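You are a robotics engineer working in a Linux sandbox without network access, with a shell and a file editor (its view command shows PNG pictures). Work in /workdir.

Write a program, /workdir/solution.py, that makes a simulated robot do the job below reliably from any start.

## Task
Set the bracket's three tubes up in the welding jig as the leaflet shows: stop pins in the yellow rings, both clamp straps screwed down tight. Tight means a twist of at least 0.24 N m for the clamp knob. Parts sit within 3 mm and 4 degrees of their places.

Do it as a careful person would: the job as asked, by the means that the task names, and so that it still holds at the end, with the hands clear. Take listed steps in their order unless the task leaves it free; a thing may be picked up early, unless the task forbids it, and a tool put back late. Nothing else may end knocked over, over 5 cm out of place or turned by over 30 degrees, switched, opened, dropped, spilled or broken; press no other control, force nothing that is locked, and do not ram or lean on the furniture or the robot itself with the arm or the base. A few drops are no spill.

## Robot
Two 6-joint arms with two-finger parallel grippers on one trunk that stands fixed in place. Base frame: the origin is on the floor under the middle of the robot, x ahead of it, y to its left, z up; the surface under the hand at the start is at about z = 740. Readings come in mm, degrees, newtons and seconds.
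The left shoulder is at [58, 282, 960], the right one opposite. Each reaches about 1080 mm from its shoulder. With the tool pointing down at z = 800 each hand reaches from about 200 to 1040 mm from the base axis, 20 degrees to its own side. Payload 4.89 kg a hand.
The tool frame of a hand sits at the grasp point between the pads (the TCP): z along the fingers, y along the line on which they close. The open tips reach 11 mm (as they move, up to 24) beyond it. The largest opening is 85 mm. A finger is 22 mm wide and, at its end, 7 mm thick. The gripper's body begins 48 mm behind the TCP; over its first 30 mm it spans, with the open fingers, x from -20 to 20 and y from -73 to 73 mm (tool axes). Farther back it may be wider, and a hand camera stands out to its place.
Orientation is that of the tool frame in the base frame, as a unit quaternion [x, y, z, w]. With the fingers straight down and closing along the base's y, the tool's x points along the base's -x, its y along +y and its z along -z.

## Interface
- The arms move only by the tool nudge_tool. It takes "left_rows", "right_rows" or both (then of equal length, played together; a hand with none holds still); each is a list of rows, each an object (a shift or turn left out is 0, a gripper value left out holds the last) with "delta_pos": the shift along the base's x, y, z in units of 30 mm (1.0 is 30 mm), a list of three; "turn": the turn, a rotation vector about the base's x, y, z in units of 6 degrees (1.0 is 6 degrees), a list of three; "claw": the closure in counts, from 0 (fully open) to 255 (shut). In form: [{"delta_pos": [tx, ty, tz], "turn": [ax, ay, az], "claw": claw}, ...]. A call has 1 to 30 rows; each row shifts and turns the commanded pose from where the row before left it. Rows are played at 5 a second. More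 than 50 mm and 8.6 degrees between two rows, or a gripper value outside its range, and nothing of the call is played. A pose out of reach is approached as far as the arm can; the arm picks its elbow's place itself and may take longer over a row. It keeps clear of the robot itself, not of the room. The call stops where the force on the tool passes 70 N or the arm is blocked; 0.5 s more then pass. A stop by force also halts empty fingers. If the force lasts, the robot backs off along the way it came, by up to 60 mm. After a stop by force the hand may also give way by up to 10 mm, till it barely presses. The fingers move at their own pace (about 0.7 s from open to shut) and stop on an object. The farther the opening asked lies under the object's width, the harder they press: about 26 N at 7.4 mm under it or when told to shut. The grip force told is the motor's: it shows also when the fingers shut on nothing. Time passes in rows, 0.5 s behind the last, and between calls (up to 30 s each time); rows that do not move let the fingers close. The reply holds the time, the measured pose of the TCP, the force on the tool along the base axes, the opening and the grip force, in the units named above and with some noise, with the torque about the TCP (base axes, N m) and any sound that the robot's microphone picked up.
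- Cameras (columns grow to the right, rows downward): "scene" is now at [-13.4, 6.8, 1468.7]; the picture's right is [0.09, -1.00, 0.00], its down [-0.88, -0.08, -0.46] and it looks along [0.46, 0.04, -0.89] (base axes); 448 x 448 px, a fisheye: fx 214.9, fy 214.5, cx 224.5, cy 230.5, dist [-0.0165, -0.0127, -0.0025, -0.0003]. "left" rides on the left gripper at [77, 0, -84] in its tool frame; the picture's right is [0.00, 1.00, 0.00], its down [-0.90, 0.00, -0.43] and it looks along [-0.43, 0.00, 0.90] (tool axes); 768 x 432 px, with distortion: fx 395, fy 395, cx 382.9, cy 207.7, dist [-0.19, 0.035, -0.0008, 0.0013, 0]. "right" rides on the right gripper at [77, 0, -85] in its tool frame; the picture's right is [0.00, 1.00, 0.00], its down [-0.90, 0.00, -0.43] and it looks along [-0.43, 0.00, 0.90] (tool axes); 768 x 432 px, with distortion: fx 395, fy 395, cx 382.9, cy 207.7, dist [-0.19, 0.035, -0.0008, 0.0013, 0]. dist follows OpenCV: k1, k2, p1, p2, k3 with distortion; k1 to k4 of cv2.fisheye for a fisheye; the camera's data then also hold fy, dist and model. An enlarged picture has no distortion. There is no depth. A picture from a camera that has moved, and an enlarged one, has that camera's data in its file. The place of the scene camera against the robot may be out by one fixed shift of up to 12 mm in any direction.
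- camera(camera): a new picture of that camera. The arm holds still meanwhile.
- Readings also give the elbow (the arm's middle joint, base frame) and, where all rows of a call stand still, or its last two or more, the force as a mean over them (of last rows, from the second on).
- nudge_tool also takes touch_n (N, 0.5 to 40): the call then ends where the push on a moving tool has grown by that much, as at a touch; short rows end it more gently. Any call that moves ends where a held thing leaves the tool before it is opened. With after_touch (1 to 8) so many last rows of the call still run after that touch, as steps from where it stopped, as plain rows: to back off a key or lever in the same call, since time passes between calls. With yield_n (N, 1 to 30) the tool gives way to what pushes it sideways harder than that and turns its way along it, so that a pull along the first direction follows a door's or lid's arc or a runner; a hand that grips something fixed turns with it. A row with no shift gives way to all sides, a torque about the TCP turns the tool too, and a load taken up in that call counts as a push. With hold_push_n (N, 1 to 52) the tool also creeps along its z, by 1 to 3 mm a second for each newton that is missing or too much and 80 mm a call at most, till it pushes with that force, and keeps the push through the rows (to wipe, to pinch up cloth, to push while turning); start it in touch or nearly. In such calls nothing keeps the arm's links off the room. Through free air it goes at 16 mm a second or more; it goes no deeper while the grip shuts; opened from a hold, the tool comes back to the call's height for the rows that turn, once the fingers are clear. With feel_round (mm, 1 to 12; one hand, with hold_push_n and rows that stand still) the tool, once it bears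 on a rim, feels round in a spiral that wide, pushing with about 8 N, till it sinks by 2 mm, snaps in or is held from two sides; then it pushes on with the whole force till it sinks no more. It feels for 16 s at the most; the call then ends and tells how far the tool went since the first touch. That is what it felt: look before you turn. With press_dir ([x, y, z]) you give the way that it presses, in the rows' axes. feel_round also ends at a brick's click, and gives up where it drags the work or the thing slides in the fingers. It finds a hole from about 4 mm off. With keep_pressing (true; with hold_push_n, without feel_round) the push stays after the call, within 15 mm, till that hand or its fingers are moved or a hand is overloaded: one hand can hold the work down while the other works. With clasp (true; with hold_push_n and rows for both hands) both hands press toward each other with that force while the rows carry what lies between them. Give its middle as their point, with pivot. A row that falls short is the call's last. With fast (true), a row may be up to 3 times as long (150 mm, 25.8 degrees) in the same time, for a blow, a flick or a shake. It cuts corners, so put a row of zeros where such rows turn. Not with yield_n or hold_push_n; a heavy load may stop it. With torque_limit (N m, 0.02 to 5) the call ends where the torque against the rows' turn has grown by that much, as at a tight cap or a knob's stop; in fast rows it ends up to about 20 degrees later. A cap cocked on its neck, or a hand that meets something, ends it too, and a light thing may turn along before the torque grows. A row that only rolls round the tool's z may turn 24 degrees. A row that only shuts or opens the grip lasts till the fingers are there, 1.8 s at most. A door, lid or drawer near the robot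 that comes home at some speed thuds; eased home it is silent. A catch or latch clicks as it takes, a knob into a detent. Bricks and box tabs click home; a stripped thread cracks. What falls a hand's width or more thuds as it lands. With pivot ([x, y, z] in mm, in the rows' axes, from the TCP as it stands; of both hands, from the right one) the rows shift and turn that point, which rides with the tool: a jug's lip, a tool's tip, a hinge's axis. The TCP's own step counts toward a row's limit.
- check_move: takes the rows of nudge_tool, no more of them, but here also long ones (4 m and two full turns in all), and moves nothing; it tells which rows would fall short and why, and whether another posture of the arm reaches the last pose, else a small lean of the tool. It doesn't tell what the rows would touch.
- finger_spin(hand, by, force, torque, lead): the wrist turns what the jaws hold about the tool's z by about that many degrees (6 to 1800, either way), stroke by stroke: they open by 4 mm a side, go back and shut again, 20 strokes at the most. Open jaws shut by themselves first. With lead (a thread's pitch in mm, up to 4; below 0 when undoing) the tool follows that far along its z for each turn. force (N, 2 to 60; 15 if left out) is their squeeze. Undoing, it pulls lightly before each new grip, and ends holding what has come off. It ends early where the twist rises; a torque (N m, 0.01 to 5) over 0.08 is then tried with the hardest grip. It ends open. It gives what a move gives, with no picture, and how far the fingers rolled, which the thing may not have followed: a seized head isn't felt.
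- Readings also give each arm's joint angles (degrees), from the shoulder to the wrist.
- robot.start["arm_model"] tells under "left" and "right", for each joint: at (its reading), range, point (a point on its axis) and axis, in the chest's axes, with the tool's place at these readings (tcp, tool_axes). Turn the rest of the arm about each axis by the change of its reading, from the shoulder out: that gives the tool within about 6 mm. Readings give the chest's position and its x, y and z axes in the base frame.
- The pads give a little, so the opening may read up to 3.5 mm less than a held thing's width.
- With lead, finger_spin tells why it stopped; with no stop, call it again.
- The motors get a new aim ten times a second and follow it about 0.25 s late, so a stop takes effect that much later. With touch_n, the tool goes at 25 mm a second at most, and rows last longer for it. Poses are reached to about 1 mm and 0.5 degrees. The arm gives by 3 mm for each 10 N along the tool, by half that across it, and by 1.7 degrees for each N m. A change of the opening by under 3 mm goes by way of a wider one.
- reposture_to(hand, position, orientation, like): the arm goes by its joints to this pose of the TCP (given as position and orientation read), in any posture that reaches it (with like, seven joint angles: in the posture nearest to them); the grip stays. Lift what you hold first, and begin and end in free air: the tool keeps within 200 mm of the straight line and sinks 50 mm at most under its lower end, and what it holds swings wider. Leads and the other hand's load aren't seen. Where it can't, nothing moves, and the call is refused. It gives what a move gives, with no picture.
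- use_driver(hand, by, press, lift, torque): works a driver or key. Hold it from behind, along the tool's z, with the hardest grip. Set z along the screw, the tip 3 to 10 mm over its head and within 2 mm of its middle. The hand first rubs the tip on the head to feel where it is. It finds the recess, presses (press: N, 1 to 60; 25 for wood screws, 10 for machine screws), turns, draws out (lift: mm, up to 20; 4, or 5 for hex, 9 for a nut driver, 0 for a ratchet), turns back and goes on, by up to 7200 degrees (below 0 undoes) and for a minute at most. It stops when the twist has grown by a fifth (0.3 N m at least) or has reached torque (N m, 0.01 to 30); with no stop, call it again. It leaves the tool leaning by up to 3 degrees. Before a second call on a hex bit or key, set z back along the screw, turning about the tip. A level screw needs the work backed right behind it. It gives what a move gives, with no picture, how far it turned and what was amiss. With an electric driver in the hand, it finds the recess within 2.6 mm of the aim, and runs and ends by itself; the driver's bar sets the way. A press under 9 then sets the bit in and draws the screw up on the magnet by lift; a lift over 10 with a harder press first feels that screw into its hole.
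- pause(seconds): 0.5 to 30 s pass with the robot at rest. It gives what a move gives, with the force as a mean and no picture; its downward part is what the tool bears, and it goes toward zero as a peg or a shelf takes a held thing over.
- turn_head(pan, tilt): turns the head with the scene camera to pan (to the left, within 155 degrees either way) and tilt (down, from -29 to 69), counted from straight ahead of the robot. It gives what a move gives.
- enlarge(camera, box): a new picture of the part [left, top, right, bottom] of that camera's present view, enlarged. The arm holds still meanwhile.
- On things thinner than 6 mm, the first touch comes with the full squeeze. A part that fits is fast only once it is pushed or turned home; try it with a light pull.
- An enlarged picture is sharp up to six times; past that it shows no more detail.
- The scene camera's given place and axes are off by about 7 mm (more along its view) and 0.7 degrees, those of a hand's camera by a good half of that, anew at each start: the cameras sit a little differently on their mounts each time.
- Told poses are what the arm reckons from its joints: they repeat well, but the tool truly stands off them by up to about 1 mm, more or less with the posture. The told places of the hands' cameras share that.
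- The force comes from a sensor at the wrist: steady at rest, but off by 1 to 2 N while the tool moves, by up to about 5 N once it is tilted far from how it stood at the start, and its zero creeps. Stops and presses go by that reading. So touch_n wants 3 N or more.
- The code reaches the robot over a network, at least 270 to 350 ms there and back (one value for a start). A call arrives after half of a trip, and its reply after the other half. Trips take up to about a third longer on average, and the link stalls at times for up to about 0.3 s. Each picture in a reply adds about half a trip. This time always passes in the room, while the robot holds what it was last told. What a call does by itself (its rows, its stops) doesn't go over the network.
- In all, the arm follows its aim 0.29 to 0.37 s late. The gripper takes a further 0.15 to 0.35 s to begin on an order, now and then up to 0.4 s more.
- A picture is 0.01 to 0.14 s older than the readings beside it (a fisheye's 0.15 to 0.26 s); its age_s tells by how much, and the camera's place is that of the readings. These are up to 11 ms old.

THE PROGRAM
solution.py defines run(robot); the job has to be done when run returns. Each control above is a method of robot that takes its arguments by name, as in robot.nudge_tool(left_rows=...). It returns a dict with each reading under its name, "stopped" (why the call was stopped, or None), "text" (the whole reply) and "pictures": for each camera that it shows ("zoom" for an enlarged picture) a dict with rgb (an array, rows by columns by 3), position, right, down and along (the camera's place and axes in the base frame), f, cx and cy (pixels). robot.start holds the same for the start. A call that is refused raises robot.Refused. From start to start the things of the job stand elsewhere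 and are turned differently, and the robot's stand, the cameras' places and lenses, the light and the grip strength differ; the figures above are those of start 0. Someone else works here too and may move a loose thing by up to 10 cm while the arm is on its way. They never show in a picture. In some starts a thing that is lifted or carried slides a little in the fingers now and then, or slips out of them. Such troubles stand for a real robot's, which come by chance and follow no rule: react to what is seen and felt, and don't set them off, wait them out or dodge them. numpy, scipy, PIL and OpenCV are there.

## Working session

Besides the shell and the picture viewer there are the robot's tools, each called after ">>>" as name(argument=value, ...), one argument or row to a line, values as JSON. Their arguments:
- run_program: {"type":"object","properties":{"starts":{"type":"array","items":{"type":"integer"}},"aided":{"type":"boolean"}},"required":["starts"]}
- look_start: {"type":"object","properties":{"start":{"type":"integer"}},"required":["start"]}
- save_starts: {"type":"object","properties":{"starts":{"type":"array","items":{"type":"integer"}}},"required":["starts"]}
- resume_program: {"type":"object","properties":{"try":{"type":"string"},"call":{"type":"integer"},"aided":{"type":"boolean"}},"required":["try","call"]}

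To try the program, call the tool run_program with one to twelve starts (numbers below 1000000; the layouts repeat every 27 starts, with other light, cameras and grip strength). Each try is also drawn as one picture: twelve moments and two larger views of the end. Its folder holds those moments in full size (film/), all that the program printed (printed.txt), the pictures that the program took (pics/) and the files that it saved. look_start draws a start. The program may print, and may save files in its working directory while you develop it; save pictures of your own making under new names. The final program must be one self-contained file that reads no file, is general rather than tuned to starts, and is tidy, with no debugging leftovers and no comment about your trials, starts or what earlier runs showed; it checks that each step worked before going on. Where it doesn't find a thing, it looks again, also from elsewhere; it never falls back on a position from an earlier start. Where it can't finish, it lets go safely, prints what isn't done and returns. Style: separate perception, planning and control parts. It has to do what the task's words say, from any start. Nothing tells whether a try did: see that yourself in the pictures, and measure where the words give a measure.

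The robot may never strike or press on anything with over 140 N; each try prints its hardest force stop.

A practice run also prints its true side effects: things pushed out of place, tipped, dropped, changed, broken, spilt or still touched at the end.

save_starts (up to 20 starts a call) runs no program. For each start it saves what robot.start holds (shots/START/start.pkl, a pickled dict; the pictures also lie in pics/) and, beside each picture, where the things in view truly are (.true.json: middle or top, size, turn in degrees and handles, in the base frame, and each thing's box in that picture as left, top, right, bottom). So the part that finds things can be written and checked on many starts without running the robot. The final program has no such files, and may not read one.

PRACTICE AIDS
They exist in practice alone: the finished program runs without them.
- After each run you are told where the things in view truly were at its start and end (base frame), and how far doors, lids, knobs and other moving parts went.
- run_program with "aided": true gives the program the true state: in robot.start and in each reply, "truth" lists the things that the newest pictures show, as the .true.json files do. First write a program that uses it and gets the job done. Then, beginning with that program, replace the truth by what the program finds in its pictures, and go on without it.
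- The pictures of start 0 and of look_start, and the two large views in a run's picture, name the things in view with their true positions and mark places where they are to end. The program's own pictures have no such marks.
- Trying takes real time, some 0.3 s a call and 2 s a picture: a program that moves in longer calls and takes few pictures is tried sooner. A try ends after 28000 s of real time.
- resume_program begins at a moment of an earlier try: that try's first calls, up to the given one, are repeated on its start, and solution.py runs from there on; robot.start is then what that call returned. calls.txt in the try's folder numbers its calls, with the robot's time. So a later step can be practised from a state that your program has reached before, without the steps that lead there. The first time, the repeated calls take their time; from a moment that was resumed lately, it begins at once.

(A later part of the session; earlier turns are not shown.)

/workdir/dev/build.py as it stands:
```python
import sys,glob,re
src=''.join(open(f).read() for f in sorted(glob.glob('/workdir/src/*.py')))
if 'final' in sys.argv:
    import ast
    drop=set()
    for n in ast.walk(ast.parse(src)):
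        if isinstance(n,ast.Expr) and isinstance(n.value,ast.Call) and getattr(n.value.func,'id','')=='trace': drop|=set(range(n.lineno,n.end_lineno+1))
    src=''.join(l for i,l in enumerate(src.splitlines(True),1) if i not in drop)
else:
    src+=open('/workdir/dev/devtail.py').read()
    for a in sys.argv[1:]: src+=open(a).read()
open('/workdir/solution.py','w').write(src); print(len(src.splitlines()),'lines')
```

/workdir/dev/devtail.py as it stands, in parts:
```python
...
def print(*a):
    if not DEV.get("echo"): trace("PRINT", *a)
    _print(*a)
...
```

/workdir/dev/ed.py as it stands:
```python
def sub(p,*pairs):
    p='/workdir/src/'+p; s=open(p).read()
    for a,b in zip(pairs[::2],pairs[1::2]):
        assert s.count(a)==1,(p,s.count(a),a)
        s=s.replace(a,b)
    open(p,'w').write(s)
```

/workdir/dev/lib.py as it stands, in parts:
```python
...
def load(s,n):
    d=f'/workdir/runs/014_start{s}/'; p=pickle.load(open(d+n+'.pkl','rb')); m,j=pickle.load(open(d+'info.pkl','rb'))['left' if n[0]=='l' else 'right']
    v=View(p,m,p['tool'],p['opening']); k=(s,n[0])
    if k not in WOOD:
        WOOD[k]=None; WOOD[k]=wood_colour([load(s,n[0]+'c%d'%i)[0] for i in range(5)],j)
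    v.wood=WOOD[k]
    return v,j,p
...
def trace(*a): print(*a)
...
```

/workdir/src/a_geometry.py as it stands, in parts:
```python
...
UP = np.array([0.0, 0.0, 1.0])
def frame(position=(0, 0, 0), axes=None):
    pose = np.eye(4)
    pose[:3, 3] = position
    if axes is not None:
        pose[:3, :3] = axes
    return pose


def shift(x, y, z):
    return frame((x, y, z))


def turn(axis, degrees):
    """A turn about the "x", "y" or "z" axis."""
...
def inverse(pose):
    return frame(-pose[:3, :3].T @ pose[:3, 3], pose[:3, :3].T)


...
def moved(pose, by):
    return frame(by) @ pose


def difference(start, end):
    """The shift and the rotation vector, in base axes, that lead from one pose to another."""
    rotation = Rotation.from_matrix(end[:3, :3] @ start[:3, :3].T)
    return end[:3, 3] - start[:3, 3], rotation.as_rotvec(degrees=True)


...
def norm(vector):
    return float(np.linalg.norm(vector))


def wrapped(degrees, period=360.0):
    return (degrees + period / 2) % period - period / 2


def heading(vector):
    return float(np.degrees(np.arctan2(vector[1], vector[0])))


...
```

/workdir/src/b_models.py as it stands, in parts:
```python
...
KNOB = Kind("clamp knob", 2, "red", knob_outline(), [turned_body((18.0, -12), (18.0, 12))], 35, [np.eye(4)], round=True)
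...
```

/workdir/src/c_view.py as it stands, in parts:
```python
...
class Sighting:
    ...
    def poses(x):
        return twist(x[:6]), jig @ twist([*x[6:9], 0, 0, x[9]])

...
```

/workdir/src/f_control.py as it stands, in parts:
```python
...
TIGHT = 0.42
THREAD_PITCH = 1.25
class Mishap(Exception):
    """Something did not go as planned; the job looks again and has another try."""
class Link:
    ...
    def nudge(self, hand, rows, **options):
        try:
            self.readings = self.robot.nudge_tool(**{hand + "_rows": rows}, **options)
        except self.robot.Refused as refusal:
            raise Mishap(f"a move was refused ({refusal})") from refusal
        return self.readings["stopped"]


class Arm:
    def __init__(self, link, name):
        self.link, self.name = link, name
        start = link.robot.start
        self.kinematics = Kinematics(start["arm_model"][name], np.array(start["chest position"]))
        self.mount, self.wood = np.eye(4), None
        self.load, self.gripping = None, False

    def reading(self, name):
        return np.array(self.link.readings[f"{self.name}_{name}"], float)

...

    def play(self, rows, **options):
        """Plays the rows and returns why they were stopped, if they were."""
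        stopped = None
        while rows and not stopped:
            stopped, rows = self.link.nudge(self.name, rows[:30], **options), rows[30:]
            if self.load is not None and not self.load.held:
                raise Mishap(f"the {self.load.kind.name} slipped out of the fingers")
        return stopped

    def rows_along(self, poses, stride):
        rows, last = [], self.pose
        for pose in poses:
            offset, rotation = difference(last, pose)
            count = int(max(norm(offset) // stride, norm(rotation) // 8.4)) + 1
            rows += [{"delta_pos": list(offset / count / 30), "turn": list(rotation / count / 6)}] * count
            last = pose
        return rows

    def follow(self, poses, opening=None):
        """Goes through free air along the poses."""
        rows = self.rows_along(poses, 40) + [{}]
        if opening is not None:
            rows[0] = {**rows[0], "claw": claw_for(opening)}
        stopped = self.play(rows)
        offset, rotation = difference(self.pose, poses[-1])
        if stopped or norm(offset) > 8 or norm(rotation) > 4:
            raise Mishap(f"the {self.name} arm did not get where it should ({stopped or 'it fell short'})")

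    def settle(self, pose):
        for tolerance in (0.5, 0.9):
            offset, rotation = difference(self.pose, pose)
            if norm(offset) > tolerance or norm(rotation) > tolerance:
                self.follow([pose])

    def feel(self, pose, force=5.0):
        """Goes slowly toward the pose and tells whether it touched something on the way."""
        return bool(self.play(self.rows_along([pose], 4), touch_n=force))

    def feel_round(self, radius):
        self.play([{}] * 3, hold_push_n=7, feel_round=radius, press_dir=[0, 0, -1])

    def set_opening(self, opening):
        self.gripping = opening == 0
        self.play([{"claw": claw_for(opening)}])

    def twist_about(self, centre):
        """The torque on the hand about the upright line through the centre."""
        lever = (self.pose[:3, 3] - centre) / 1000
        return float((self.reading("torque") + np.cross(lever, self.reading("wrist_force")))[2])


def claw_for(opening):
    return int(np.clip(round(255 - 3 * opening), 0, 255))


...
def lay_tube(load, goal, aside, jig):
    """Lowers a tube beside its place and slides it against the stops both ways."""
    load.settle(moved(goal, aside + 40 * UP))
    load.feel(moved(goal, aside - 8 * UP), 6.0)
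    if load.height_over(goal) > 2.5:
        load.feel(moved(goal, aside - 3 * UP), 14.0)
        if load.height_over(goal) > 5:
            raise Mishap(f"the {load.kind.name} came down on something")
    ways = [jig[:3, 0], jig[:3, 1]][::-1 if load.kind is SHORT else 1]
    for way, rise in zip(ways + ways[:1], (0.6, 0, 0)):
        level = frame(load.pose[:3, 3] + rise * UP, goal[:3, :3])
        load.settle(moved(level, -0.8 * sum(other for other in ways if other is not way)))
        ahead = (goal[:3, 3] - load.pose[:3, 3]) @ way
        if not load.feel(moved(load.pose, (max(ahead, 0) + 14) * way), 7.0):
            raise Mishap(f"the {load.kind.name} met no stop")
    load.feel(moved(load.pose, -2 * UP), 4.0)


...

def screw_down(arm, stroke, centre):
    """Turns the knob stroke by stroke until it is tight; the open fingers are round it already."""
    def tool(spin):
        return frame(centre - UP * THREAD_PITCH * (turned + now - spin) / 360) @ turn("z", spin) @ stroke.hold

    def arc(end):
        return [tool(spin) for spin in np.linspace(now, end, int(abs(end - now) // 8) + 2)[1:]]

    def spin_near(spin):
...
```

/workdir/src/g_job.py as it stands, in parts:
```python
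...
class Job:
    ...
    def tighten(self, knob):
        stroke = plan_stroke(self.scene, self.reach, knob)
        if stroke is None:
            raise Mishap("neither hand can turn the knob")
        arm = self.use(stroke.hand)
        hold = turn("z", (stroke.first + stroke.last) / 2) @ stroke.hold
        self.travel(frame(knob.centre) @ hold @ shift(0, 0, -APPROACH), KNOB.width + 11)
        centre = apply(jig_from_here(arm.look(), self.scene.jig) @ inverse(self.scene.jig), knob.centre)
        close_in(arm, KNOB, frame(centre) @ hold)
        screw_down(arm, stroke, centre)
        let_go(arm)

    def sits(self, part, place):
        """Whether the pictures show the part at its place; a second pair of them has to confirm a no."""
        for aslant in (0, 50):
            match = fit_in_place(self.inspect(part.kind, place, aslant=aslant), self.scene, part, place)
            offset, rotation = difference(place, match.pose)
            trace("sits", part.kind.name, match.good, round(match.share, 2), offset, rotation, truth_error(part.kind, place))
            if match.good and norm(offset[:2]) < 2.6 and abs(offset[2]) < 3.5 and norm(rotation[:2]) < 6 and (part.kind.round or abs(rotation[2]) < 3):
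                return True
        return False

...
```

View /workdir/runs/017_start1/film.png

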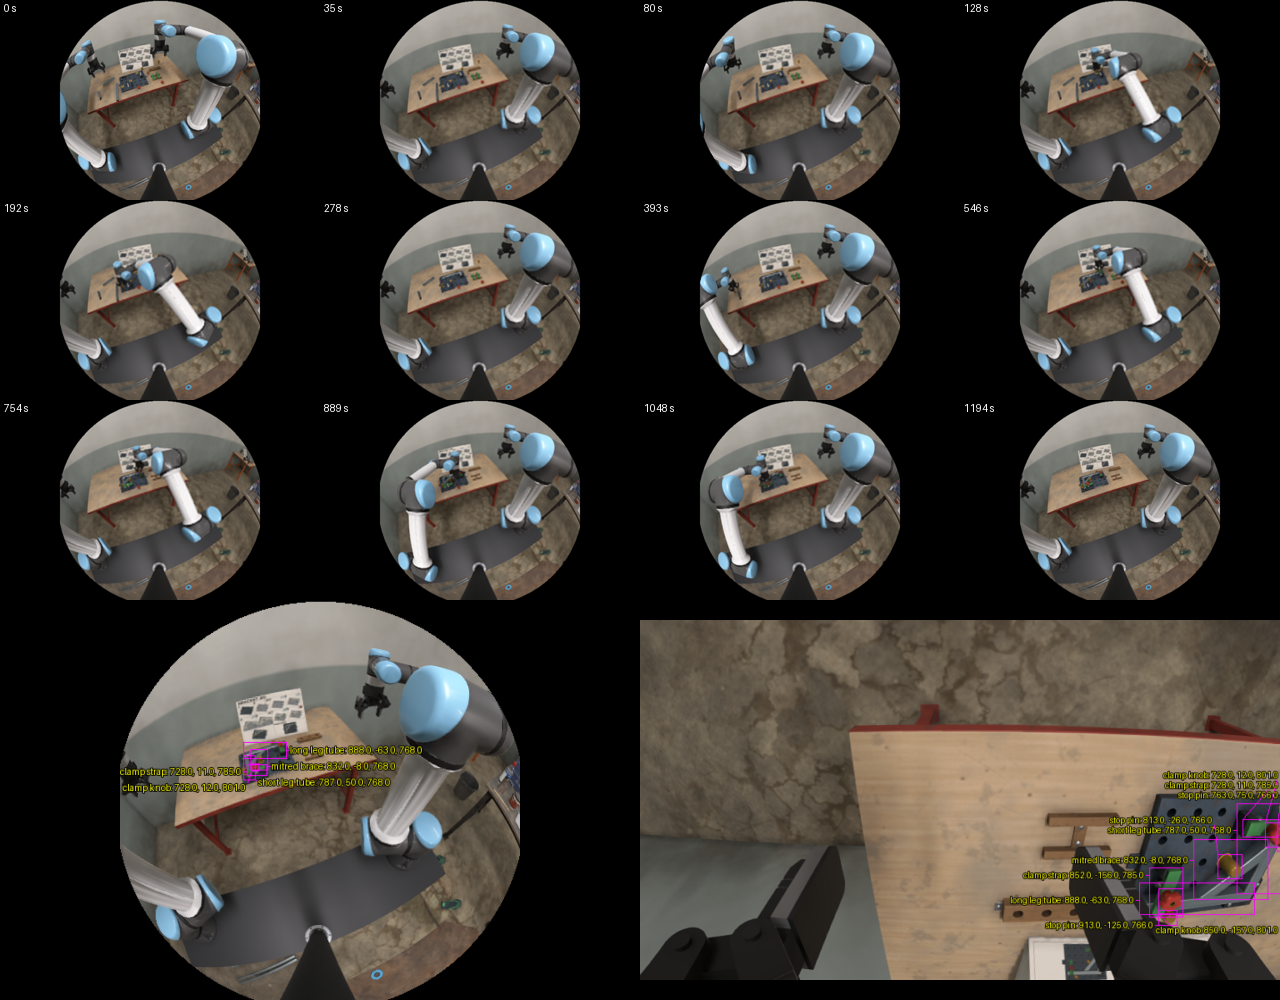

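```bash
cd /workdir && cat > dev/calls.py <<'E'
import pickle,sys,numpy as np
np.set_printoptions(suppress=True,precision=1,linewidth=250)
s,l=pickle.load(open('/workdir/runs/'+sys.argv[1]+'/log.pkl','rb')); a,b=int(sys.argv[2]),int(sys.argv[3])
last={}
for i,(n,k,r) in enumerate(l,1):
    if n=='camera':
        if a<=i<=b: print(i,'camera',k)
        continue
    h='left' if 'left_rows' in k or k.get('hand')=='left' else 'right'
    p=np.array(r[h+'_position'])
    if a<=i<=b:
        rows=k.get(h+'_rows',[]); d=sum((np.array(x.get('delta_pos',[0,0,0]))*30 for x in rows),np.zeros(3)); t=sum((np.array(x.get('turn',[0,0,0]))*6 for x in rows),np.zeros(3))
        print(i,h[0],n[:5],len(rows),'cmd',d,t,{x:y for x,y in k.items() if 'rows' not in x},[x['claw'] for x in rows if 'claw' in x][:1],'got',p-last.get(h,p),'at',p,'F',r[h+'_wrist_force'],'T',r[h+'_torque'],'w',r[h+'_gripper_width'],'j6',r[h+'_joint angles'][-1],(r['stopped'] or '')[:60].replace('stopped in ',''))
        if 'text' in sys.argv: print('     ',r['text'][:600])
    for h in ('left','right'): last[h]=np.array(r[h+'_position'])
E
python dev/calls.py 017_start1 394 403; python dev/calls.py 017_start1 402 402 text; python dev/calls.py 017_start1 422 441;  python - <<'E'
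import pickle
s,l=pickle.load(open('/workdir/runs/017_start1/log.pkl','rb'))
print([t for t in l[-3][2]['truth'] if 'knob' in t['name']])
E
```

```text
394 l nudge 1 cmd [0. 0. 0.] [0. 0. 0.] {} [117] got [ 0.  -0.2  0.2] at [730.   11.8 823.7] F [-0.6, 0.5, 0.2] T [-0.05, -0.08, 0.0] w 46.1 j6 -164.6 
395 l nudge 30 cmd [-1.5 -0.1  1.6] [ -0.3  -0.3 235.9] {} [] got [-3.5 -4.8  5.2] at [726.5   7.  828.9] F [-0.4, 0.7, 0.7] T [-0.08, -0.06, 0.01] w 46.1 j6 72.0 
396 l nudge 13 cmd [0. 0. 0.] [ 0.  -0.  94.3] {} [] got [ 0.   0.  -0.2] at [726.5   7.  828.7] F [-0.8, 0.0, 0.6] T [0.03, -0.11, 0.01] w 46.1 j6 166.0 
397 l nudge 1 cmd [0. 0. 0.] [0. 0. 0.] {} [255] got [3.  4.  1.4] at [729.5  11.  830.1] F [5.8, 10.0, 1.9] T [0.14, -0.09, -0.04] w 34.4 j6 166.1 
398 l nudge 29 cmd [-1.   0.7 -5.6] [  -0.4    0.  -224.4] {'torque_limit': 0.15} [] got [-2.   2.8 -1.3] at [727.5  13.8 828.8] F [-0.7, 16.2, 9.0] T [0.1, -0.03, 0.05] w 34.4 j6 -58.0 
399 l nudge 14 cmd [ 1.  -2.1 -4.6] [  -0.7    0.8 -106.3] {'torque_limit': 0.15} [] got [ 1.6 -2.1 -1.2] at [729.1  11.7 827.6] F [0.7, 17.3, 15.8] T [0.34, -0.06, 0.03] w 34.4 j6 -163.9 
400 l nudge 1 cmd [0. 0. 0.] [0. 0. 0.] {} [117] got [0.  0.2 0. ] at [729.1  11.9 827.6] F [-0.5, 0.6, 0.7] T [-0.07, -0.07, 0.01] w 46.3 j6 -163.9 
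401 l nudge 30 cmd [-0.6 -0.2 -3.4] [ -0.9  -0.1 235.5] {} [] got [ -3.   -7.  -11.1] at [726.1   4.9 816.5] F [-0.3, 0.1, 0.1] T [0.01, -0.04, 0.0] w 46.3 j6 71.5 
402 l nudge 13 cmd [0. 0. 0.] [ 0.   0.  94.2] {} [] got [0.9 1.2 0.4] at [727.    6.1 816.9] F [1.8, 2.2, -0.3] T [-0.06, -0.08, -0.02] w 46.8 j6 165.4 
403 l nudge 7 cmd [ 0.2  0.1 25. ] [0. 0. 0.] {'touch_n': 10.0} [] got [-0.3  0.2  3.5] at [726.7   6.3 820.4] F [-0.1, 3.0, 1.7] T [-0.01, -0.17, 0.02] w 46.8 j6 165.6 row 3 (left hand): the force on the tool changed 
402 l nudge 13 cmd [0. 0. 0.] [ 0.   0.  94.2] {} [] got [0.9 1.2 0.4] at [727.    6.1 816.9] F [1.8, 2.2, -0.3] T [-0.06, -0.08, -0.02] w 46.8 j6 165.4 
      clock: 1060.2
left_position: [727.0, 6.1, 816.9]
left_orientation: [0.95, -0.313, -0.004, 0.003]
left_wrist_force: [1.8, 2.2, -0.3]
left_torque: [-0.06, -0.08, -0.02]
left_gripper_width: 46.8
left_finger_force: 1.3
left_joint angles: [21.9, 49.7, 0.0, 66.8, 116.1, 89.6, 165.4]
left_elbow: [358.0, 292.8, 1235.0]
right_position: [559.5, -499.9, 1079.6]
right_orientation: [0.001, 1.0, -0.002, -0.001]
right_wrist_force: [0.1, -0.5, 0.5]
right_torque: [0.07, 0.02, 0.02]
right_gripper_width: 84.8
right_finger_force: 0.0
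right_joint angles: [-24.3, 0.2, 0.0, 99.1, 99.3, 90.3, -24.2]
right_elbow: [63.
422 l nudge 1 cmd [0. 0. 0.] [0. 0. 0.] {} [255] got [1.  1.3 0.5] at [729.9  10.8 827.8] F [1.6, 2.2, 0.9] T [0.11, -0.04, 0.02] w 35.6 j6 165.7 
423 l nudge 29 cmd [-1.3  0.8 -2.2] [  -0.1    0.  -224.1] {'torque_limit': 0.15} [] got [-2.4  3.7 -1. ] at [727.5  14.5 826.8] F [-2.6, 11.1, 4.5] T [0.24, 0.05, 0.04] w 35.6 j6 -58.1 
424 l nudge 14 cmd [ 1.1 -2.9 -1.5] [  -0.5    0.2 -106.3] {'torque_limit': 0.15} [] got [ 2.5 -1.6 -0.6] at [730.   12.9 826.2] F [-0.5, 0.6, 1.3] T [-0.07, -0.06, -0.19] w 35.6 j6 -135.7 row 11 (left hand): the torque grew by the amount
425 l nudge 2 cmd [-1.4 -1.3 -0.8] [-0.4 -0.3 -5. ] {} [] got [-0.1 -0.1  0. ] at [729.9  12.8 826.2] F [2.5, 3.6, 1.2] T [0.26, -0.11, 0.18] w 35.6 j6 -139.6 
426 l nudge 2 cmd [-1.3 -1.2 -0.9] [-0.5  0.3 -5. ] {} [] got [ 0.1 -0.2  0. ] at [730.   12.6 826.2] F [4.5, 8.3, 3.7] T [0.39, -0.1, 0.25] w 35.6 j6 -144.6 
427 l nudge 2 cmd [-1.4 -1.  -0.9] [-0.4  0.2 -5. ] {} [] got [-0.7 -0.3  0.3] at [729.3  12.3 826.5] F [5.8, 10.1, 6.0] T [0.24, -0.1, 0.25] w 36.0 j6 -149.6 
428 l nudge 2 cmd [-0.7 -0.7 -1.2] [ 0.2 -0.1 -5. ] {} [] got [-1.4 -0.1  0. ] at [727.9  12.2 826.5] F [2.6, 10.7, 8.0] T [0.27, -0.05, 0.22] w 36.0 j6 -154.6 
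429 l nudge 2 cmd [ 0.7 -0.6 -1.2] [ 0.   0.1 -5. ] {} [] got [-0.8  0.  -0.4] at [727.1  12.2 826.1] F [-0.8, 14.5, 9.5] T [0.25, -0.04, 0.2] w 35.6 j6 -159.6 
430 l nudge 1 cmd [0. 0. 0.] [0. 0. 0.] {} [117] got [0. 0. 0.] at [727.1  12.2 826.1] F [-0.2, -0.2, 0.0] T [0.05, -0.01, -0.01] w 46.3 j6 -159.7 
431 l nudge 30 cmd [ 1.5 -0.6 -0.8] [ -0.3  -0.4 238. ] {} [] got [ 0.  -4.7 -5.6] at [727.1   7.5 820.5] F [-0.3, 1.0, 0.5] T [-0.13, -0.05, 0.0] w 46.3 j6 78.3 
432 l nudge 12 cmd [0. 0. 0.] [ 0.   0.  87.3] {} [] got [0.  0.1 0.1] at [727.1   7.6 820.6] F [-0.2, 0.4, -0.1] T [-0.03, -0.03, 0.01] w 46.3 j6 165.2 
433 l nudge 1 cmd [0. 0. 0.] [0. 0. 0.] {} [255] got [2.9 3.5 1.2] at [730.   11.1 821.8] F [2.5, 7.6, 2.4] T [0.42, -0.32, -0.1] w 35.6 j6 165.1 
434 l nudge 2 cmd [-1.4  0.5  3.5] [-0.1 -0.5 -4.6] {} [] got [-1.5  0.6  0. ] at [728.5  11.7 821.8] F [7.3, 10.0, -3.1] T [0.14, -0.06, 0.13] w 35.1 j6 160.7 
435 l nudge 2 cmd [ 0.1 -0.1  3.5] [ 0.2  0.1 -5. ] {} [] got [-0.5  0.4  0.5] at [728.   12.1 822.3] F [5.9, 10.2, -11.2] T [0.25, -0.14, -0.03] w 34.9 j6 155.4 
436 l nudge 2 cmd [ 0.6 -0.5  2.9] [ 0.  -0.3 -5. ] {} [] got [ 0.2 -0.1  0.1] at [728.2  12.  822.4] F [4.7, 10.2, -14.6] T [0.15, -0.04, 0.34] w 34.4 j6 151.1 
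437 l nudge 2 cmd [ 0.4 -0.4  2.8] [-0.4 -0.2 -5. ] {} [] got [0.  0.1 0.2] at [728.2  12.1 822.6] F [5.8, 10.3, -19.7] T [0.16, -0.09, 0.38] w 34.0 j6 146.3 
438 l nudge 2 cmd [ 0.4 -0.5  2.6] [-0.1 -0.2 -5. ] {} [] got [-0.1 -0.1  0.1] at [728.1  12.  822.7] F [4.1, 12.8, -21.8] T [0.26, -0.17, 0.44] w 34.4 j6 141.3 
439 l nudge 1 cmd [0. 0. 0.] [0. 0. 0.] {} [125] got [0.1 0.  0. ] at [728.2  12.  822.7] F [0.1, 0.2, 0.1] T [0.0, 0.02, 0.0] w 43.3 j6 141.2 
440 l nudge 7 cmd [ 0. -0. 25.] [0. 0. 0.] {'touch_n': 10.0} [] got [-0.7 -5.5 38.8] at [727.5   6.5 861.5] F [-0.5, 0.4, -0.5] T [-0.04, -0.06, -0.01] w 43.3 j6 140.7 
441 l nudge 2 cmd [-0.2  0.4 30. ] [0. 0. 0.] {} [] got [ 0.1  0.  29.3] at [727.6   6.5 890.8] F [-0.4, 0.5, 0.0] T [-0.04, -0.06, -0.01] w 43.3 j6 140.7 
[{'name': 'clamp knob', 'centre': [728.0, 12.0, 801.0], 'size': [36.0, 34.0, 24.0], 'yaw': -132.0, 'tilt': 0, 'foot_top_z': [789.0, 813.0]}, {'name': 'clamp knob', 'centre': [850.0, -157.0, 801.0], 'size': [36.0, 34.0, 24.0], 'yaw': 96.0, 'tilt': 0, 'foot_top_z': [789.0, 813.0]}]
```

```bash
cd /workdir && cat runs/017_start2/trace.txt | cut -c1-200 | grep -v -e 'turned.*careful 0' | tail -48
```

```text
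[295] turned 909 torque 0.09 careful 8 F [ 15.1 -13.6 -21.2] w 34.0
[296] turned 914 torque 0.08 careful 7 F [ 11.1 -16.3 -23.6] w 34.0
[297] turned 919 torque 0.09 careful 6 F [ 15.1 -19.8 -28.8] w 34.0
[298] turned 924 torque 0.10 careful 5 F [ 15.  -23.3 -34.1] w 34.0
[299] turned 929 torque 0.05 careful 4 F [ 16.8 -25.4 -35.1] w 34.4
[300] turned 934 torque 0.04 careful 3 F [ 17.9 -26.  -39.2] w 34.4
[301] turned 939 torque 0.09 careful 2 F [ 20.6 -28.4 -42.3] w 34.4
[302] turned 944 torque 0.01 careful 1 F [ 20.6 -31.7 -43.4] w 34.4
[307] PRINT Trouble: the right arm did not get where it should (it fell short).
[333] turned 1119 torque 0.01 careful 12 F [-0.7 -1.  -0.1] w 34.4
[334] turned 1124 torque 0.11 careful 11 F [12.5  3.4  3.6] w 34.4
[335] turned 1129 torque 0.11 careful 10 F [26.3  3.8  7.4] w 34.0
[336] turned 1134 torque 0.10 careful 9 F [25.2  2.3 11.4] w 34.4
[337] turned 1139 torque 0.13 careful 8 F [25.8 -0.3 14.2] w 34.0
[338] turned 1144 torque 0.11 careful 7 F [23.4 -3.7 16.8] w 34.0
[339] turned 1149 torque 0.09 careful 6 F [19.6 -5.3 19.4] w 34.0
[340] turned 1154 torque 0.10 careful 5 F [16.6 -7.4 21.6] w 34.0
[341] turned 1159 torque 0.11 careful 4 F [ 14.1 -10.   23.8] w 34.0
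[342] turned 1164 torque 0.11 careful 3 F [14.2 -9.2 24.6] w 34.4
[343] turned 1169 torque 0.08 careful 2 F [ 10.8 -11.4  27.1] w 34.0
[344] turned 1174 torque 0.09 careful 1 F [  5.  -13.8  27.6] w 34.0
[349] PRINT Trouble: the right arm did not get where it should (it fell short).
[371] turned 783 torque -0.01 careful 12 F [ 1.5 -0.5  0.6] w 34.4
[372] turned 788 torque 0.12 careful 11 F [17.6  6.3 -7.7] w 34.4
[373] turned 793 torque 0.15 careful 10 F [ 25.4   8.5 -10.3] w 34.0
[374] turned 798 torque 0.11 careful 9 F [21.8  3.8 -8.6] w 34.4
[375] turned 803 torque 0.15 careful 8 F [20.7 -1.4 -8.2] w 34.4
[376] turned 808 torque 0.18 careful 7 F [14.  -3.7 -5.3] w 34.4
[377] turned 813 torque 0.21 careful 6 F [13.1 -7.  -4.1] w 34.4
[378] turned 818 torque 0.27 careful 5 F [ 10.5 -11.1  -2.5] w 34.4
[379] turned 823 torque 0.31 careful 4 F [  3.6 -16.8  -0.9] w 34.4
[380] turned 828 torque 0.42 careful 3 F [  0.1 -16.3   1.9] w 34.4
[387] sits clamp knob True 0.98 [-0.  -1.   0.3] [ 0.1 -0.4 49. ] TRUE-this [-0.  -1.5  0. ] yaw 0 tilt 0
[387] == knob on the short tube's strap 989.0
[393] pick clamp knob [ 653.7 -361.4  752. ] 0 right True 0.0 tilt 0 corr [ 0.8  0.2 -0.1] 0.97 TRUE-this [-0.4 -0.9  0.1] yaw 0 tilt 0
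[396] close True 0.95 [22.7 31.2 34.5 27.7] [ 0.1 -0.3 -0. ]
[400] in hand True 0.87 [0.1 0.2 0.1] [ 0.  -0.1 -0.5] jig [0.3 0.4 0.3] TRUE-this [-0.1 -0.7 -0.3] yaw 0 tilt 0
[404] placed [ 0.2 -0.2  0.5] [-0.2 -1.3  1.2]
[411] sits clamp knob True 0.86 [-0.1 -0.2  1.1] [ 0.2 -0.2 70.2] TRUE-this [ 0.8 -0.8  0. ] yaw 0 tilt 0
[462] turned 2589 torque -0.13 careful 12 F [ 0.6 -0.1  0.8] w 34.4
[463] turned 2593 torque 0.19 careful 11 F [ 1.1 -4.2  0.7] w 34.4
[464] turned 2598 torque 0.27 careful 10 F [ -1.3 -10.6   0.9] w 34.4
[465] turned 2603 torque 0.35 careful 9 F [  2.1 -11.3   0.6] w 34.4
[466] turned 2608 torque 0.38 careful 8 F [ -3.  -16.3   0.6] w 34.4
[467] turned 2613 torque 0.42 careful 7 F [ -3.2 -22.   -0.6] w 34.4
[468] turned 2618 torque 0.57 careful 6 F [ -1.7 -21.4  -2.5] w 34.4
[475] sits clamp knob True 0.89 [-0.1 -0.1  0.5] [-0.1  0.1 31.2] TRUE-this [ 0.8 -0.8  0. ] yaw 0 tilt 0
[477] PRINT The bracket is set up and both knobs are tight.
```

```bash
cd /workdir && python - <<'E'
import pickle,collections,re
c=collections.Counter()
for d in ('017_start1','017_start2'):
    s,l=pickle.load(open(f'/workdir/runs/{d}/log.pkl','rb'))
    for n,k,r in l:
        if r.get('stopped'): c[re.sub(r'[\d.-]+','N',r['stopped'])]+=1
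        for key in r:
            if key not in l[0][2] and key not in ('pictures','taken'): c['KEY '+key]+=1
for k,v in c.items(): print(v,k)
print(l[-10][2]['text'][-500:])
E
python dev/calls.py 017_start1 233 241; python dev/calls.py 017_start1 143 156
```

```text
513 KEY right joints allow a turn about the tool's z of
130 KEY left_mean force
130 KEY right_mean force
14 stopped in row N (right hand): the force on the tool changed by as much as was asked; the commanded pose now lies on the row's line, as far along as the tool got
6 KEY stopped in row 5 (right hand)
1 KEY stopped in row 13 (right hand)
1 KEY stopped in row 4 (right hand)
1 KEY stopped in row 6 (right hand)
1 KEY stopped in row 2 (right hand)
1 KEY stopped in row 1 (right hand)
25 stopped in row N (left hand): the force on the tool changed by as much as was asked; the commanded pose now lies on the row's line, as far along as the tool got
4 KEY stopped in row 12 (left hand)
2 KEY stopped in row 4 (left hand)
2 KEY stopped in row 6 (left hand)
6 KEY stopped in row 3 (left hand)
5 KEY stopped in row 5 (left hand)
4 KEY stopped in row 1 (left hand)
1 KEY stopped in row 9 (right hand)
2 stopped in row N (right hand): it sank and bears again, or is held from two sides; the commanded pose is now the measured one
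2 KEY the right tool went since the first touch
3 KEY stopped in row 3 (right hand)
3 KEY stopped in row 8 (right hand)
5 stopped in row N (right hand): the torque grew by the amount asked; the commanded pose is now the measured one
1 KEY stopped in row 28 (right hand)
1 stopped in row N (left hand): the torque grew by the amount asked; the commanded pose is now the measured one
1 KEY stopped in row 11 (left hand)
1 KEY stopped in row 7 (left hand)
1 KEY stopped in row 13 (left hand)
1 KEY stopped in row 20 (right hand)
1 KEY stopped in row 19 (right hand)
[727.3, 61.9, 820.1]
right_orientation: [0.847, 0.531, 0.0, -0.001]
right_wrist_force: [-1.7, -21.4, -2.5]
right_torque: [-0.44, -0.11, 0.54]
right_gripper_width: 34.4
right_finger_force: 32.7
right_joint angles: [26.5, 54.8, 0.0, 56.5, 111.3, 89.9, 142.3]
right_elbow: [368.0, -259.0, 1205.1]
right joints allow a turn about the tool's z of: [30.0, -310.0]
chest position: [-0.1, -0.5, 959.8]
chest axes: [[1.0, 0.0, -0.0001], [0.0, 1.0, 0.0005], [0.0001, -0.0005, 1.0]]
head pan, tilt: [22.7, 37.2]
233 camera {'camera': 'right'}
234 r nudge 2 cmd [0.1 0.8 0.1] [0.  0.1 0.2] {} [] got [0.2 0.8 0. ] at [ 850.7 -156.4  857.9] F [0.3, -0.9, -1.3] T [0.13, 0.04, 0.01] w 24.8 j6 9.3 
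235 r nudge 6 cmd [ -0.1  -0.  -23.2] [0.  0.1 0.2] {'touch_n': 5.0} [] got [  0.4  -0.1 -23.7] at [ 851.1 -156.5  834.2] F [0.8, -0.8, -0.7] T [0.11, 0.11, 0.0] w 24.8 j6 8.8 
236 r nudge 2 cmd [-0.5  0.1  0.5] [ 0.   0.2 -0.4] {} [] got [-0.7  0.3  1.3] at [ 850.4 -156.2  835.5] F [0.5, -0.8, -1.3] T [0.12, 0.08, 0.01] w 24.8 j6 9.3 
237 r nudge 9 cmd [  0.2  -0.2 -32.3] [-0.2 -0.3  0.2] {'touch_n': 5.0} [] got [ -0.1  -0.1 -26.7] at [ 850.3 -156.3  808.8] F [-0.1, -1.0, -0.9] T [0.15, -0.02, 0.01] w 24.8 j6 9.3 row 9 (right hand): the force on the tool changed
238 r nudge 3 cmd [0. 0. 0.] [0. 0. 0.] {'hold_push_n': 7, 'feel_round': 4, 'press_dir': [0, 0, -1]} [] got [ 1.2 -0.1 -4.2] at [ 851.5 -156.4  804.6] F [0.5, -1.7, 2.0] T [0.2, 0.27, 0.02] w 24.8 j6 9.4 row 3 (right hand): it sank and bears again, or i
239 r nudge 1 cmd [0. 0. 0.] [0. 0. 0.] {} [153] got [0. 0. 0.] at [ 851.5 -156.4  804.6] F [0.6, -1.0, 1.0] T [0.16, 0.1, 0.01] w 33.6 j6 9.4 
240 r nudge 7 cmd [-0.3  0.  25. ] [0. 0. 0.] {'touch_n': 10.0} [] got [ 0.2  0.1 24.5] at [ 851.7 -156.3  829.1] F [0.7, -1.4, 0.1] T [0.21, 0.1, 0.01] w 33.6 j6 9.4 
241 r nudge 2 cmd [-0.4  0.  30. ] [0. 0. 0.] {} [] got [ 0.   0.  29.7] at [ 851.7 -156.3  858.8] F [0.3, -0.6, -0.1] T [0.09, 0.06, 0.01] w 33.6 j6 9.4 
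143 camera {'camera': 'left'}
144 l nudge 2 cmd [-0.8  0.7  0. ] [-0.2 -0.5 -0. ] {} [] got [-0.9  0.5  0.1] at [783.2  43.5 860.5] F [0.6, -0.3, -2.2] T [0.05, 0.05, 0.02] w 25.2 j6 17.8 
145 l nudge 2 cmd [  0.1   0.2 -37.8] [-0.  -0.1 -0. ] {} [] got [ -0.5   0.  -37.9] at [782.7  43.5 822.6] F [0.4, -0.4, -1.3] T [0.06, 0.02, 0.02] w 25.2 j6 17.8 
146 l nudge 12 cmd [  0.6   0.2 -47.9] [-0.  -0.1 -0. ] {'touch_n': 6.0} [] got [  0.3   0.  -40.3] at [783.   43.5 782.3] F [-0.3, -0.2, -1.3] T [0.03, -0.09, 0.01] w 24.8 j6 17.8 row 12 (left hand): the force on the tool changed
147 l nudge 2 cmd [-0.8 -0.   0.6] [-0.  -0.1 -0.1] {} [] got [-0.8  0.3  0.6] at [782.2  43.8 782.9] F [0.2, -0.1, -1.4] T [0.01, 0.02, 0.01] w 24.8 j6 17.3 
148 l nudge 5 cmd [ 0.1 19.9  0. ] [-0.  0.  0.] {'touch_n': 7.0} [] got [0.9 6.1 0. ] at [783.1  49.9 782.9] F [1.0, -0.4, 0.7] T [0.12, 0.23, -0.06] w 24.8 j6 16.8 row 4 (left hand): the force on the tool changed 
149 l nudge 2 cmd [ 0.1 -0.8 -0. ] [0.1 0.4 0.4] {} [] got [-0.4 -1.4  0.1] at [782.7  48.5 783. ] F [1.8, -0.5, -2.6] T [-0.01, 0.02, -0.02] w 24.8 j6 17.3 
150 l nudge 7 cmd [26.6 -0.1  0. ] [0. 0. 0.] {'touch_n': 7.0} [] got [12.9 -0.1  0.2] at [795.6  48.4 783.2] F [-0.5, 0.0, -2.5] T [0.0, 0.04, 0.02] w 24.8 j6 17.1 row 6 (left hand): the force on the tool changed 
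151 l nudge 2 cmd [-0.8  0.   0. ] [-0.  -0.2 -0. ] {} [] got [-0.6  0.5 -0.5] at [795.   48.9 782.7] F [0.4, 0.1, -1.6] T [-0.01, 0.02, 0.01] w 24.8 j6 17.1 
152 l nudge 4 cmd [ 0.  14.8  0. ] [-0. -0.  0.] {'touch_n': 7.0} [] got [-0.2  1.4  0.2] at [794.8  50.3 782.9] F [0.2, -0.7, -1.5] T [0.0, 0.03, 0.03] w 24.8 j6 16.6 row 3 (left hand): the force on the tool changed 
153 l nudge 1 cmd [ 0.  0. -2.] [-0. -0.  0.] {'touch_n': 4.0} [] got [ 0.2 -0.3 -0.5] at [795.   50.  782.4] F [-0.4, -1.3, 1.3] T [0.0, 0.17, 0.0] w 24.8 j6 17.0 
154 l nudge 1 cmd [0. 0. 0.] [0. 0. 0.] {} [153] got [ 0.   0.5 -1.7] at [795.   50.5 780.7] F [-0.3, -0.1, 0.7] T [0.01, -0.06, 0.02] w 34.4 j6 16.9 
155 l nudge 7 cmd [-0.2  0.2 25. ] [0. 0. 0.] {'touch_n': 10.0} [] got [ 0.1 -0.2 25.3] at [795.1  50.3 806. ] F [0.0, -0.1, -0.2] T [0.01, -0.02, 0.01] w 34.4 j6 16.9 
156 l nudge 2 cmd [-0.3  0.2 30. ] [0. 0. 0.] {} [] got [-0.8  0.  30.2] at [794.3  50.3 836.2] F [0.0, -0.4, 0.6] T [0.06, 0.0, 0.01] w 34.4 j6 16.9 
```

```bash
cd /workdir && python - <<'E'
exec(open('dev/ed.py').read())
s=open('src/f_control.py').read()
i=s.index('    def play(self, rows'); j=s.index('    def set_opening')
s=s[:i]+'''    def play(self, rows, **options):
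        """Plays the rows and returns why they were stopped, if they were."""
        stopped = None
        while rows and not stopped:
            stopped, rows = self.link.nudge(self.name, rows[:30], **options), rows[30:]
            if stopped:
                self.aim = self.pose
            if self.load is not None and not self.load.held:
                raise Mishap(f"the {self.load.kind.name} slipped out of the fingers")
        return stopped

    def rows_along(self, poses, stride):
        """The rows that lead the arm's aim along the poses."""
        rows = []
        for pose in poses:
            offset, rotation = difference(self.aim, pose)
            count = int(max(norm(offset) // stride, norm(rotation) // 8.4)) + 1
            rows += [{"delta_pos": list(offset / count / 30), "turn": list(rotation / count / 6)}] * count
            self.aim = pose
        return rows

    def follow(self, poses, opening=None):
        """Goes through free air along the poses."""
        rows = self.rows_along(poses, 40) + [{}]
        if opening is not None:
            rows[0] = {**rows[0], "claw": claw_for(opening)}
        stopped = self.play(rows)
        offset, rotation = difference(self.pose, poses[-1])
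        if norm(offset) > 1.5 or norm(rotation) > 1.5:
            self.aim = self.pose
        if stopped or norm(offset) > 8 or norm(rotation) > 4:
            raise Mishap(f"the {self.name} arm did not get where it should ({stopped or 'it fell short'})")

    def settle(self, pose):
        """Goes to the pose and takes out what error is left."""
        for tolerance in (0.5, 0.8):
            offset, rotation = difference(self.pose, pose)
            if norm(offset) > tolerance or norm(rotation) > tolerance:
                self.aim = self.pose
                self.follow([pose])

    def feel(self, pose, force=5.0):
        """Goes slowly toward the pose and tells whether it touched something on the way."""
        return bool(self.play(self.rows_along([pose], 4), touch_n=force))

    def feel_round(self, radius):
        self.play([{}] * 3, hold_push_n=7, feel_round=radius, press_dir=[0, 0, -1])
        self.aim = self.pose

'''+s[j:]
i=s.index('def screw_down')
s=s[:i]+'''class Screwing:
    """A hand at work on a knob that stands on its stud; the open fingers are round the knob at first."""

    def __init__(self, arm, stroke, centre):
        self.arm, self.stroke, self.centre = arm, stroke, centre
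        self.hold, self.spin = stroke.hold, (stroke.first + stroke.last) / 2
        self.turned, self.idle_twist = 0.0, 0.0

    def arc(self, end, pitch):
        spins = np.linspace(self.spin, end, int(abs(end - self.spin) // 8) + 2)[1:]
        return [frame(self.centre + UP * pitch * (spin - self.spin) / 360) @ turn("z", spin) @ self.hold for spin in spins]

    def regrip(self):
        """Goes back with open fingers and grips anew; the knob's lobes set the hand a little off its axis."""
        arm = self.arm
        arm.set_opening(KNOB.width + 11)
        self.hold = self.stroke.hold
        arm.follow(self.arc(self.stroke.first, 0))
        self.spin, self.idle_twist = self.stroke.first, arm.twist_about(self.centre)
        arm.set_opening(0)
        if abs(arm.opening - KNOB.width) > 4:
            raise Mishap("the fingers missed the knob")
        self.hold = self.hold @ shift(0, np.clip((inverse(arm.aim) @ arm.pose)[1, 3], -2, 2), 0)

    def advance(self, degrees, **options):
        """Turns the knob on; returns whether that was stopped, and the twist that the knob then takes."""
        if not self.arm.gripping or self.spin - self.stroke.last < 6:
            self.regrip()
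        end = max(self.stroke.last, self.spin - degrees)
        stopped = self.arm.play(self.arm.rows_along(self.arc(end, THREAD_PITCH), 40) + [{}], **options)
        middle = (self.spin + end) / 2
        made = self.spin - middle - wrapped(heading((self.arm.aim @ inverse(self.hold))[:3, 0]) - middle)
        self.spin, self.turned = self.spin - made, self.turned + made
        self.centre = self.centre - UP * THREAD_PITCH * made / 360
        trace(f"turned {self.turned:.0f} torque {self.arm.twist_about(self.centre) - self.idle_twist:.2f} {degrees} {bool(stopped)} F {self.arm.reading('wrist_force')} w {self.arm.opening} dy {(inverse(self.stroke.hold) @ self.hold)[1, 3]:.1f}")
        return bool(stopped), self.arm.twist_about(self.centre) - self.idle_twist

    def tighten(self):
        """Runs the knob down in long strokes, and goes on in small steps once it begins to resist."""
        small_steps = 0
        while self.turned < 4000:
            stopped, twist_now = self.advance(5) if small_steps else self.advance(220, torque_limit=0.15)
            if twist_now > TIGHT and small_steps:
                return
            small_steps = 10 if stopped else max(small_steps - 1, int(twist_now > 0.15))
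        raise Mishap("the knob turns without getting tight")
'''
open('src/f_control.py','w').write(s)
sub('f_control.py','''        self.load, self.gripping = None, False
''','''        self.load, self.gripping = None, False
        self.aim = self.pose
''','''    for way, rise in zip(ways + ways[:1], (0.6, 0, 0)):
        level = frame(load.pose[:3, 3] + rise * UP, goal[:3, :3])
        load.settle(moved(level, -0.8 * sum(other for other in ways if other is not way)))
''','''    for way, clear in zip(ways, (0.6 * UP, -0.8 * ways[0])):
        load.settle(frame(load.pose[:3, 3] + clear, goal[:3, :3]))
''','''    load.feel(moved(load.pose, -2 * UP), 4.0)
''','''    load.feel(moved(load.pose, 4 * sum(ways)), 10.0)
    load.feel(moved(load.pose, -2 * UP), 4.0)
''')
sub('g_job.py','screw_down(arm, stroke, centre)','Screwing(arm, stroke, centre).tighten()',
'''            if match.good and norm(offset[:2]) < 2.6 and abs(offset[2]) < 3.5 and norm(rotation[:2]) < 6 and (part.kind.round or abs(rotation[2]) < 3):
''','''            if match.good and norm(offset[:2]) < 2.6 and abs(offset[2]) < 3.5 and norm(rotation[:2]) < 6 and (part.kind.round or abs(rotation[2]) < 3):
''')
E
python dev/build.py
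```

```text
1809 lines
```

>>> run_program(
  starts=[0,4,6,11],
  aided=true,
)

```text
start 0: the program ran to its end; ended at 1262 s after 466 calls; force stops 0; side effects: none; picture: runs/018_start0/film.png
truly, at the start (base frame, mm): long leg tube middle [818.0, 164.0, 752.0], turned 160.0 degrees; short leg tube middle [1004.0, 315.0, 752.0], turned 9.0 degrees; mitred brace middle [885.0, 388.0, 752.0], turned 172.0 degrees; stop pin middle [1026.0, -366.0, 764.0], turned 26.0 degrees; stop pin middle [825.0, -236.0, 752.0], turned 20.0 degrees; stop pin middle [764.0, -228.0, 764.0], turned -41.0 degrees; clamp strap middle [808.0, -284.0, 758.0], turned -3.0 degrees; clamp strap middle [768.0, -383.0, 744.0], turned -20.0 degrees; clamp knob middle [692.0, -284.0, 752.0], turned 17.0 degrees; clamp knob middle [688.0, -113.0, 752.0], turned -60.0 degrees
truly, at the end (base frame, mm): long leg tube middle [938.0, -63.0, 768.0], turned -90.0 degrees; short leg tube middle [838.0, 50.0, 768.0], turned 0.0 degrees; mitred brace middle [882.0, -7.0, 768.0], turned -46.0 degrees; stop pin middle [812.0, 75.0, 766.0], turned 56.0 degrees; stop pin middle [863.0, -25.0, 766.0], turned 55.0 degrees; stop pin middle [963.0, -126.0, 766.0], turned -35.0 degrees; clamp strap middle [901.0, -157.0, 785.0], turned 0.0 degrees; clamp strap middle [778.0, 13.0, 785.0], turned -90.0 degrees; clamp knob middle [900.0, -157.0, 801.0], turned -1.0 degrees; clamp knob middle [778.0, 12.0, 801.0], turned -74.0 degrees
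Trouble: the stop pin is no longer where it was.
Trouble: the clamp knob is no longer where it was.
The bracket is set up and both knobs are tight.

start 4: the program ran to its end; ended at 1225 s after 443 calls; force stops 0; side effects: none; picture: runs/018_start4/film.png
truly, at the start (base frame, mm): long leg tube middle [744.0, 211.0, 752.0], turned 173.0 degrees; short leg tube middle [788.0, 328.0, 752.0], turned 167.0 degrees; mitred brace middle [659.0, -9.0, 752.0], turned -78.0 degrees; stop pin middle [849.0, -264.0, 764.0], turned -13.0 degrees; stop pin middle [634.0, -157.0, 764.0], turned 117.0 degrees; stop pin middle [932.0, -497.0, 764.0], turned -120.0 degrees; clamp strap middle [753.0, -291.0, 758.0], turned 1.0 degrees; clamp strap middle [697.0, -374.0, 751.0], turned -20.0 degrees; clamp knob middle [694.0, -223.0, 752.0], turned -84.0 degrees; clamp knob middle [809.0, -468.0, 752.0], turned 69.0 degrees
truly, at the end (base frame, mm): long leg tube middle [888.0, -63.0, 768.0], turned -90.0 degrees; short leg tube middle [788.0, 50.0, 768.0], turned 180.0 degrees; mitred brace middle [831.0, -7.0, 768.0], turned -45.0 degrees; stop pin middle [763.0, 75.0, 766.0], turned 27.0 degrees; stop pin middle [813.0, -26.0, 766.0], turned 152.0 degrees; stop pin middle [913.0, -126.0, 766.0], turned -79.0 degrees; clamp strap middle [849.0, -157.0, 785.0], turned 1.0 degrees; clamp strap middle [728.0, 12.0, 785.0], turned 90.0 degrees; clamp knob middle [728.0, 12.0, 801.0], turned -167.0 degrees; clamp knob middle [850.0, -157.0, 801.0], turned 60.0 degrees
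Trouble: the clamp strap has been moved.
Trouble: the clamp strap is no longer where it was.
The bracket is set up and both knobs are tight.

start 6: the program ran to its end; ended at 1263 s after 461 calls; force stops 0; side effects: none; picture: runs/018_start6/film.png
truly, at the start (base frame, mm): long leg tube middle [782.0, 267.0, 752.0], turned -165.0 degrees; short leg tube middle [765.0, 508.0, 752.0], turned -164.0 degrees; mitred brace middle [744.0, 377.0, 752.0], turned -21.0 degrees; stop pin middle [863.0, -152.0, 752.0], turned 177.0 degrees; stop pin middle [663.0, -37.0, 764.0], turned 49.0 degrees; stop pin middle [1014.0, -119.0, 764.0], turned -178.0 degrees; clamp strap middle [716.0, -140.0, 744.0], turned 7.0 degrees; clamp strap middle [697.0, -266.0, 754.0], turned 1.0 degrees; clamp knob middle [845.0, -293.0, 752.0], turned -60.0 degrees; clamp knob middle [760.0, -345.0, 752.0], turned 25.0 degrees
truly, at the end (base frame, mm): long leg tube middle [888.0, 37.0, 768.0], turned 90.0 degrees; short leg tube middle [788.0, 150.0, 768.0], turned 180.0 degrees; mitred brace middle [831.0, 93.0, 768.0], turned -45.0 degrees; stop pin middle [813.0, 75.0, 766.0], turned -36.0 degrees; stop pin middle [914.0, -25.0, 766.0], turned 35.0 degrees; stop pin middle [763.0, 175.0, 766.0], turned -156.0 degrees; clamp strap middle [729.0, 112.0, 785.0], turned 90.0 degrees; clamp strap middle [852.0, -57.0, 785.0], turned 0.0 degrees; clamp knob middle [850.0, -57.0, 801.0], turned -68.0 degrees; clamp knob middle [728.0, 112.0, 801.0], turned 28.0 degrees
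Trouble: the stop pin is no longer where it was.
The bracket is set up and both knobs are tight.

start 11: the program ran to its end; ended at 1356 s after 524 calls; force stops 0; side effects: none; picture: runs/018_start11/film.png
truly, at the start (base frame, mm): long leg tube middle [935.0, 336.0, 752.0], turned -4.0 degrees; short leg tube middle [942.0, 562.0, 752.0], turned 140.0 degrees; mitred brace middle [904.0, 430.0, 752.0], turned -163.0 degrees; stop pin middle [883.0, -290.0, 764.0], turned 69.0 degrees; stop pin middle [744.0, -57.0, 764.0], turned 156.0 degrees; stop pin middle [948.0, -174.0, 764.0], turned 142.0 degrees; clamp strap middle [862.0, -93.0, 744.0], turned 1.0 degrees; clamp strap middle [856.0, -214.0, 758.0], turned 7.0 degrees; clamp knob middle [760.0, -209.0, 752.0], turned 79.0 degrees; clamp knob middle [978.0, -87.0, 752.0], turned -21.0 degrees
truly, at the end (base frame, mm): long leg tube middle [988.0, 87.0, 768.0], turned -90.0 degrees; short leg tube middle [887.0, 200.0, 768.0], turned 180.0 degrees; mitred brace middle [931.0, 143.0, 768.0], turned -45.0 degrees; stop pin middle [913.0, 125.0, 766.0], turned 109.0 degrees; stop pin middle [863.0, 225.0, 766.0], turned -169.0 degrees; stop pin middle [1013.0, 25.0, 766.0], turned 158.0 degrees; clamp strap middle [829.0, 163.0, 785.0], turned -90.0 degrees; clamp strap middle [950.0, -8.0, 785.0], turned -1.0 degrees; clamp knob middle [828.0, 162.0, 801.0], turned -74.0 degrees
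The bracket is set up and both knobs are tight.
```

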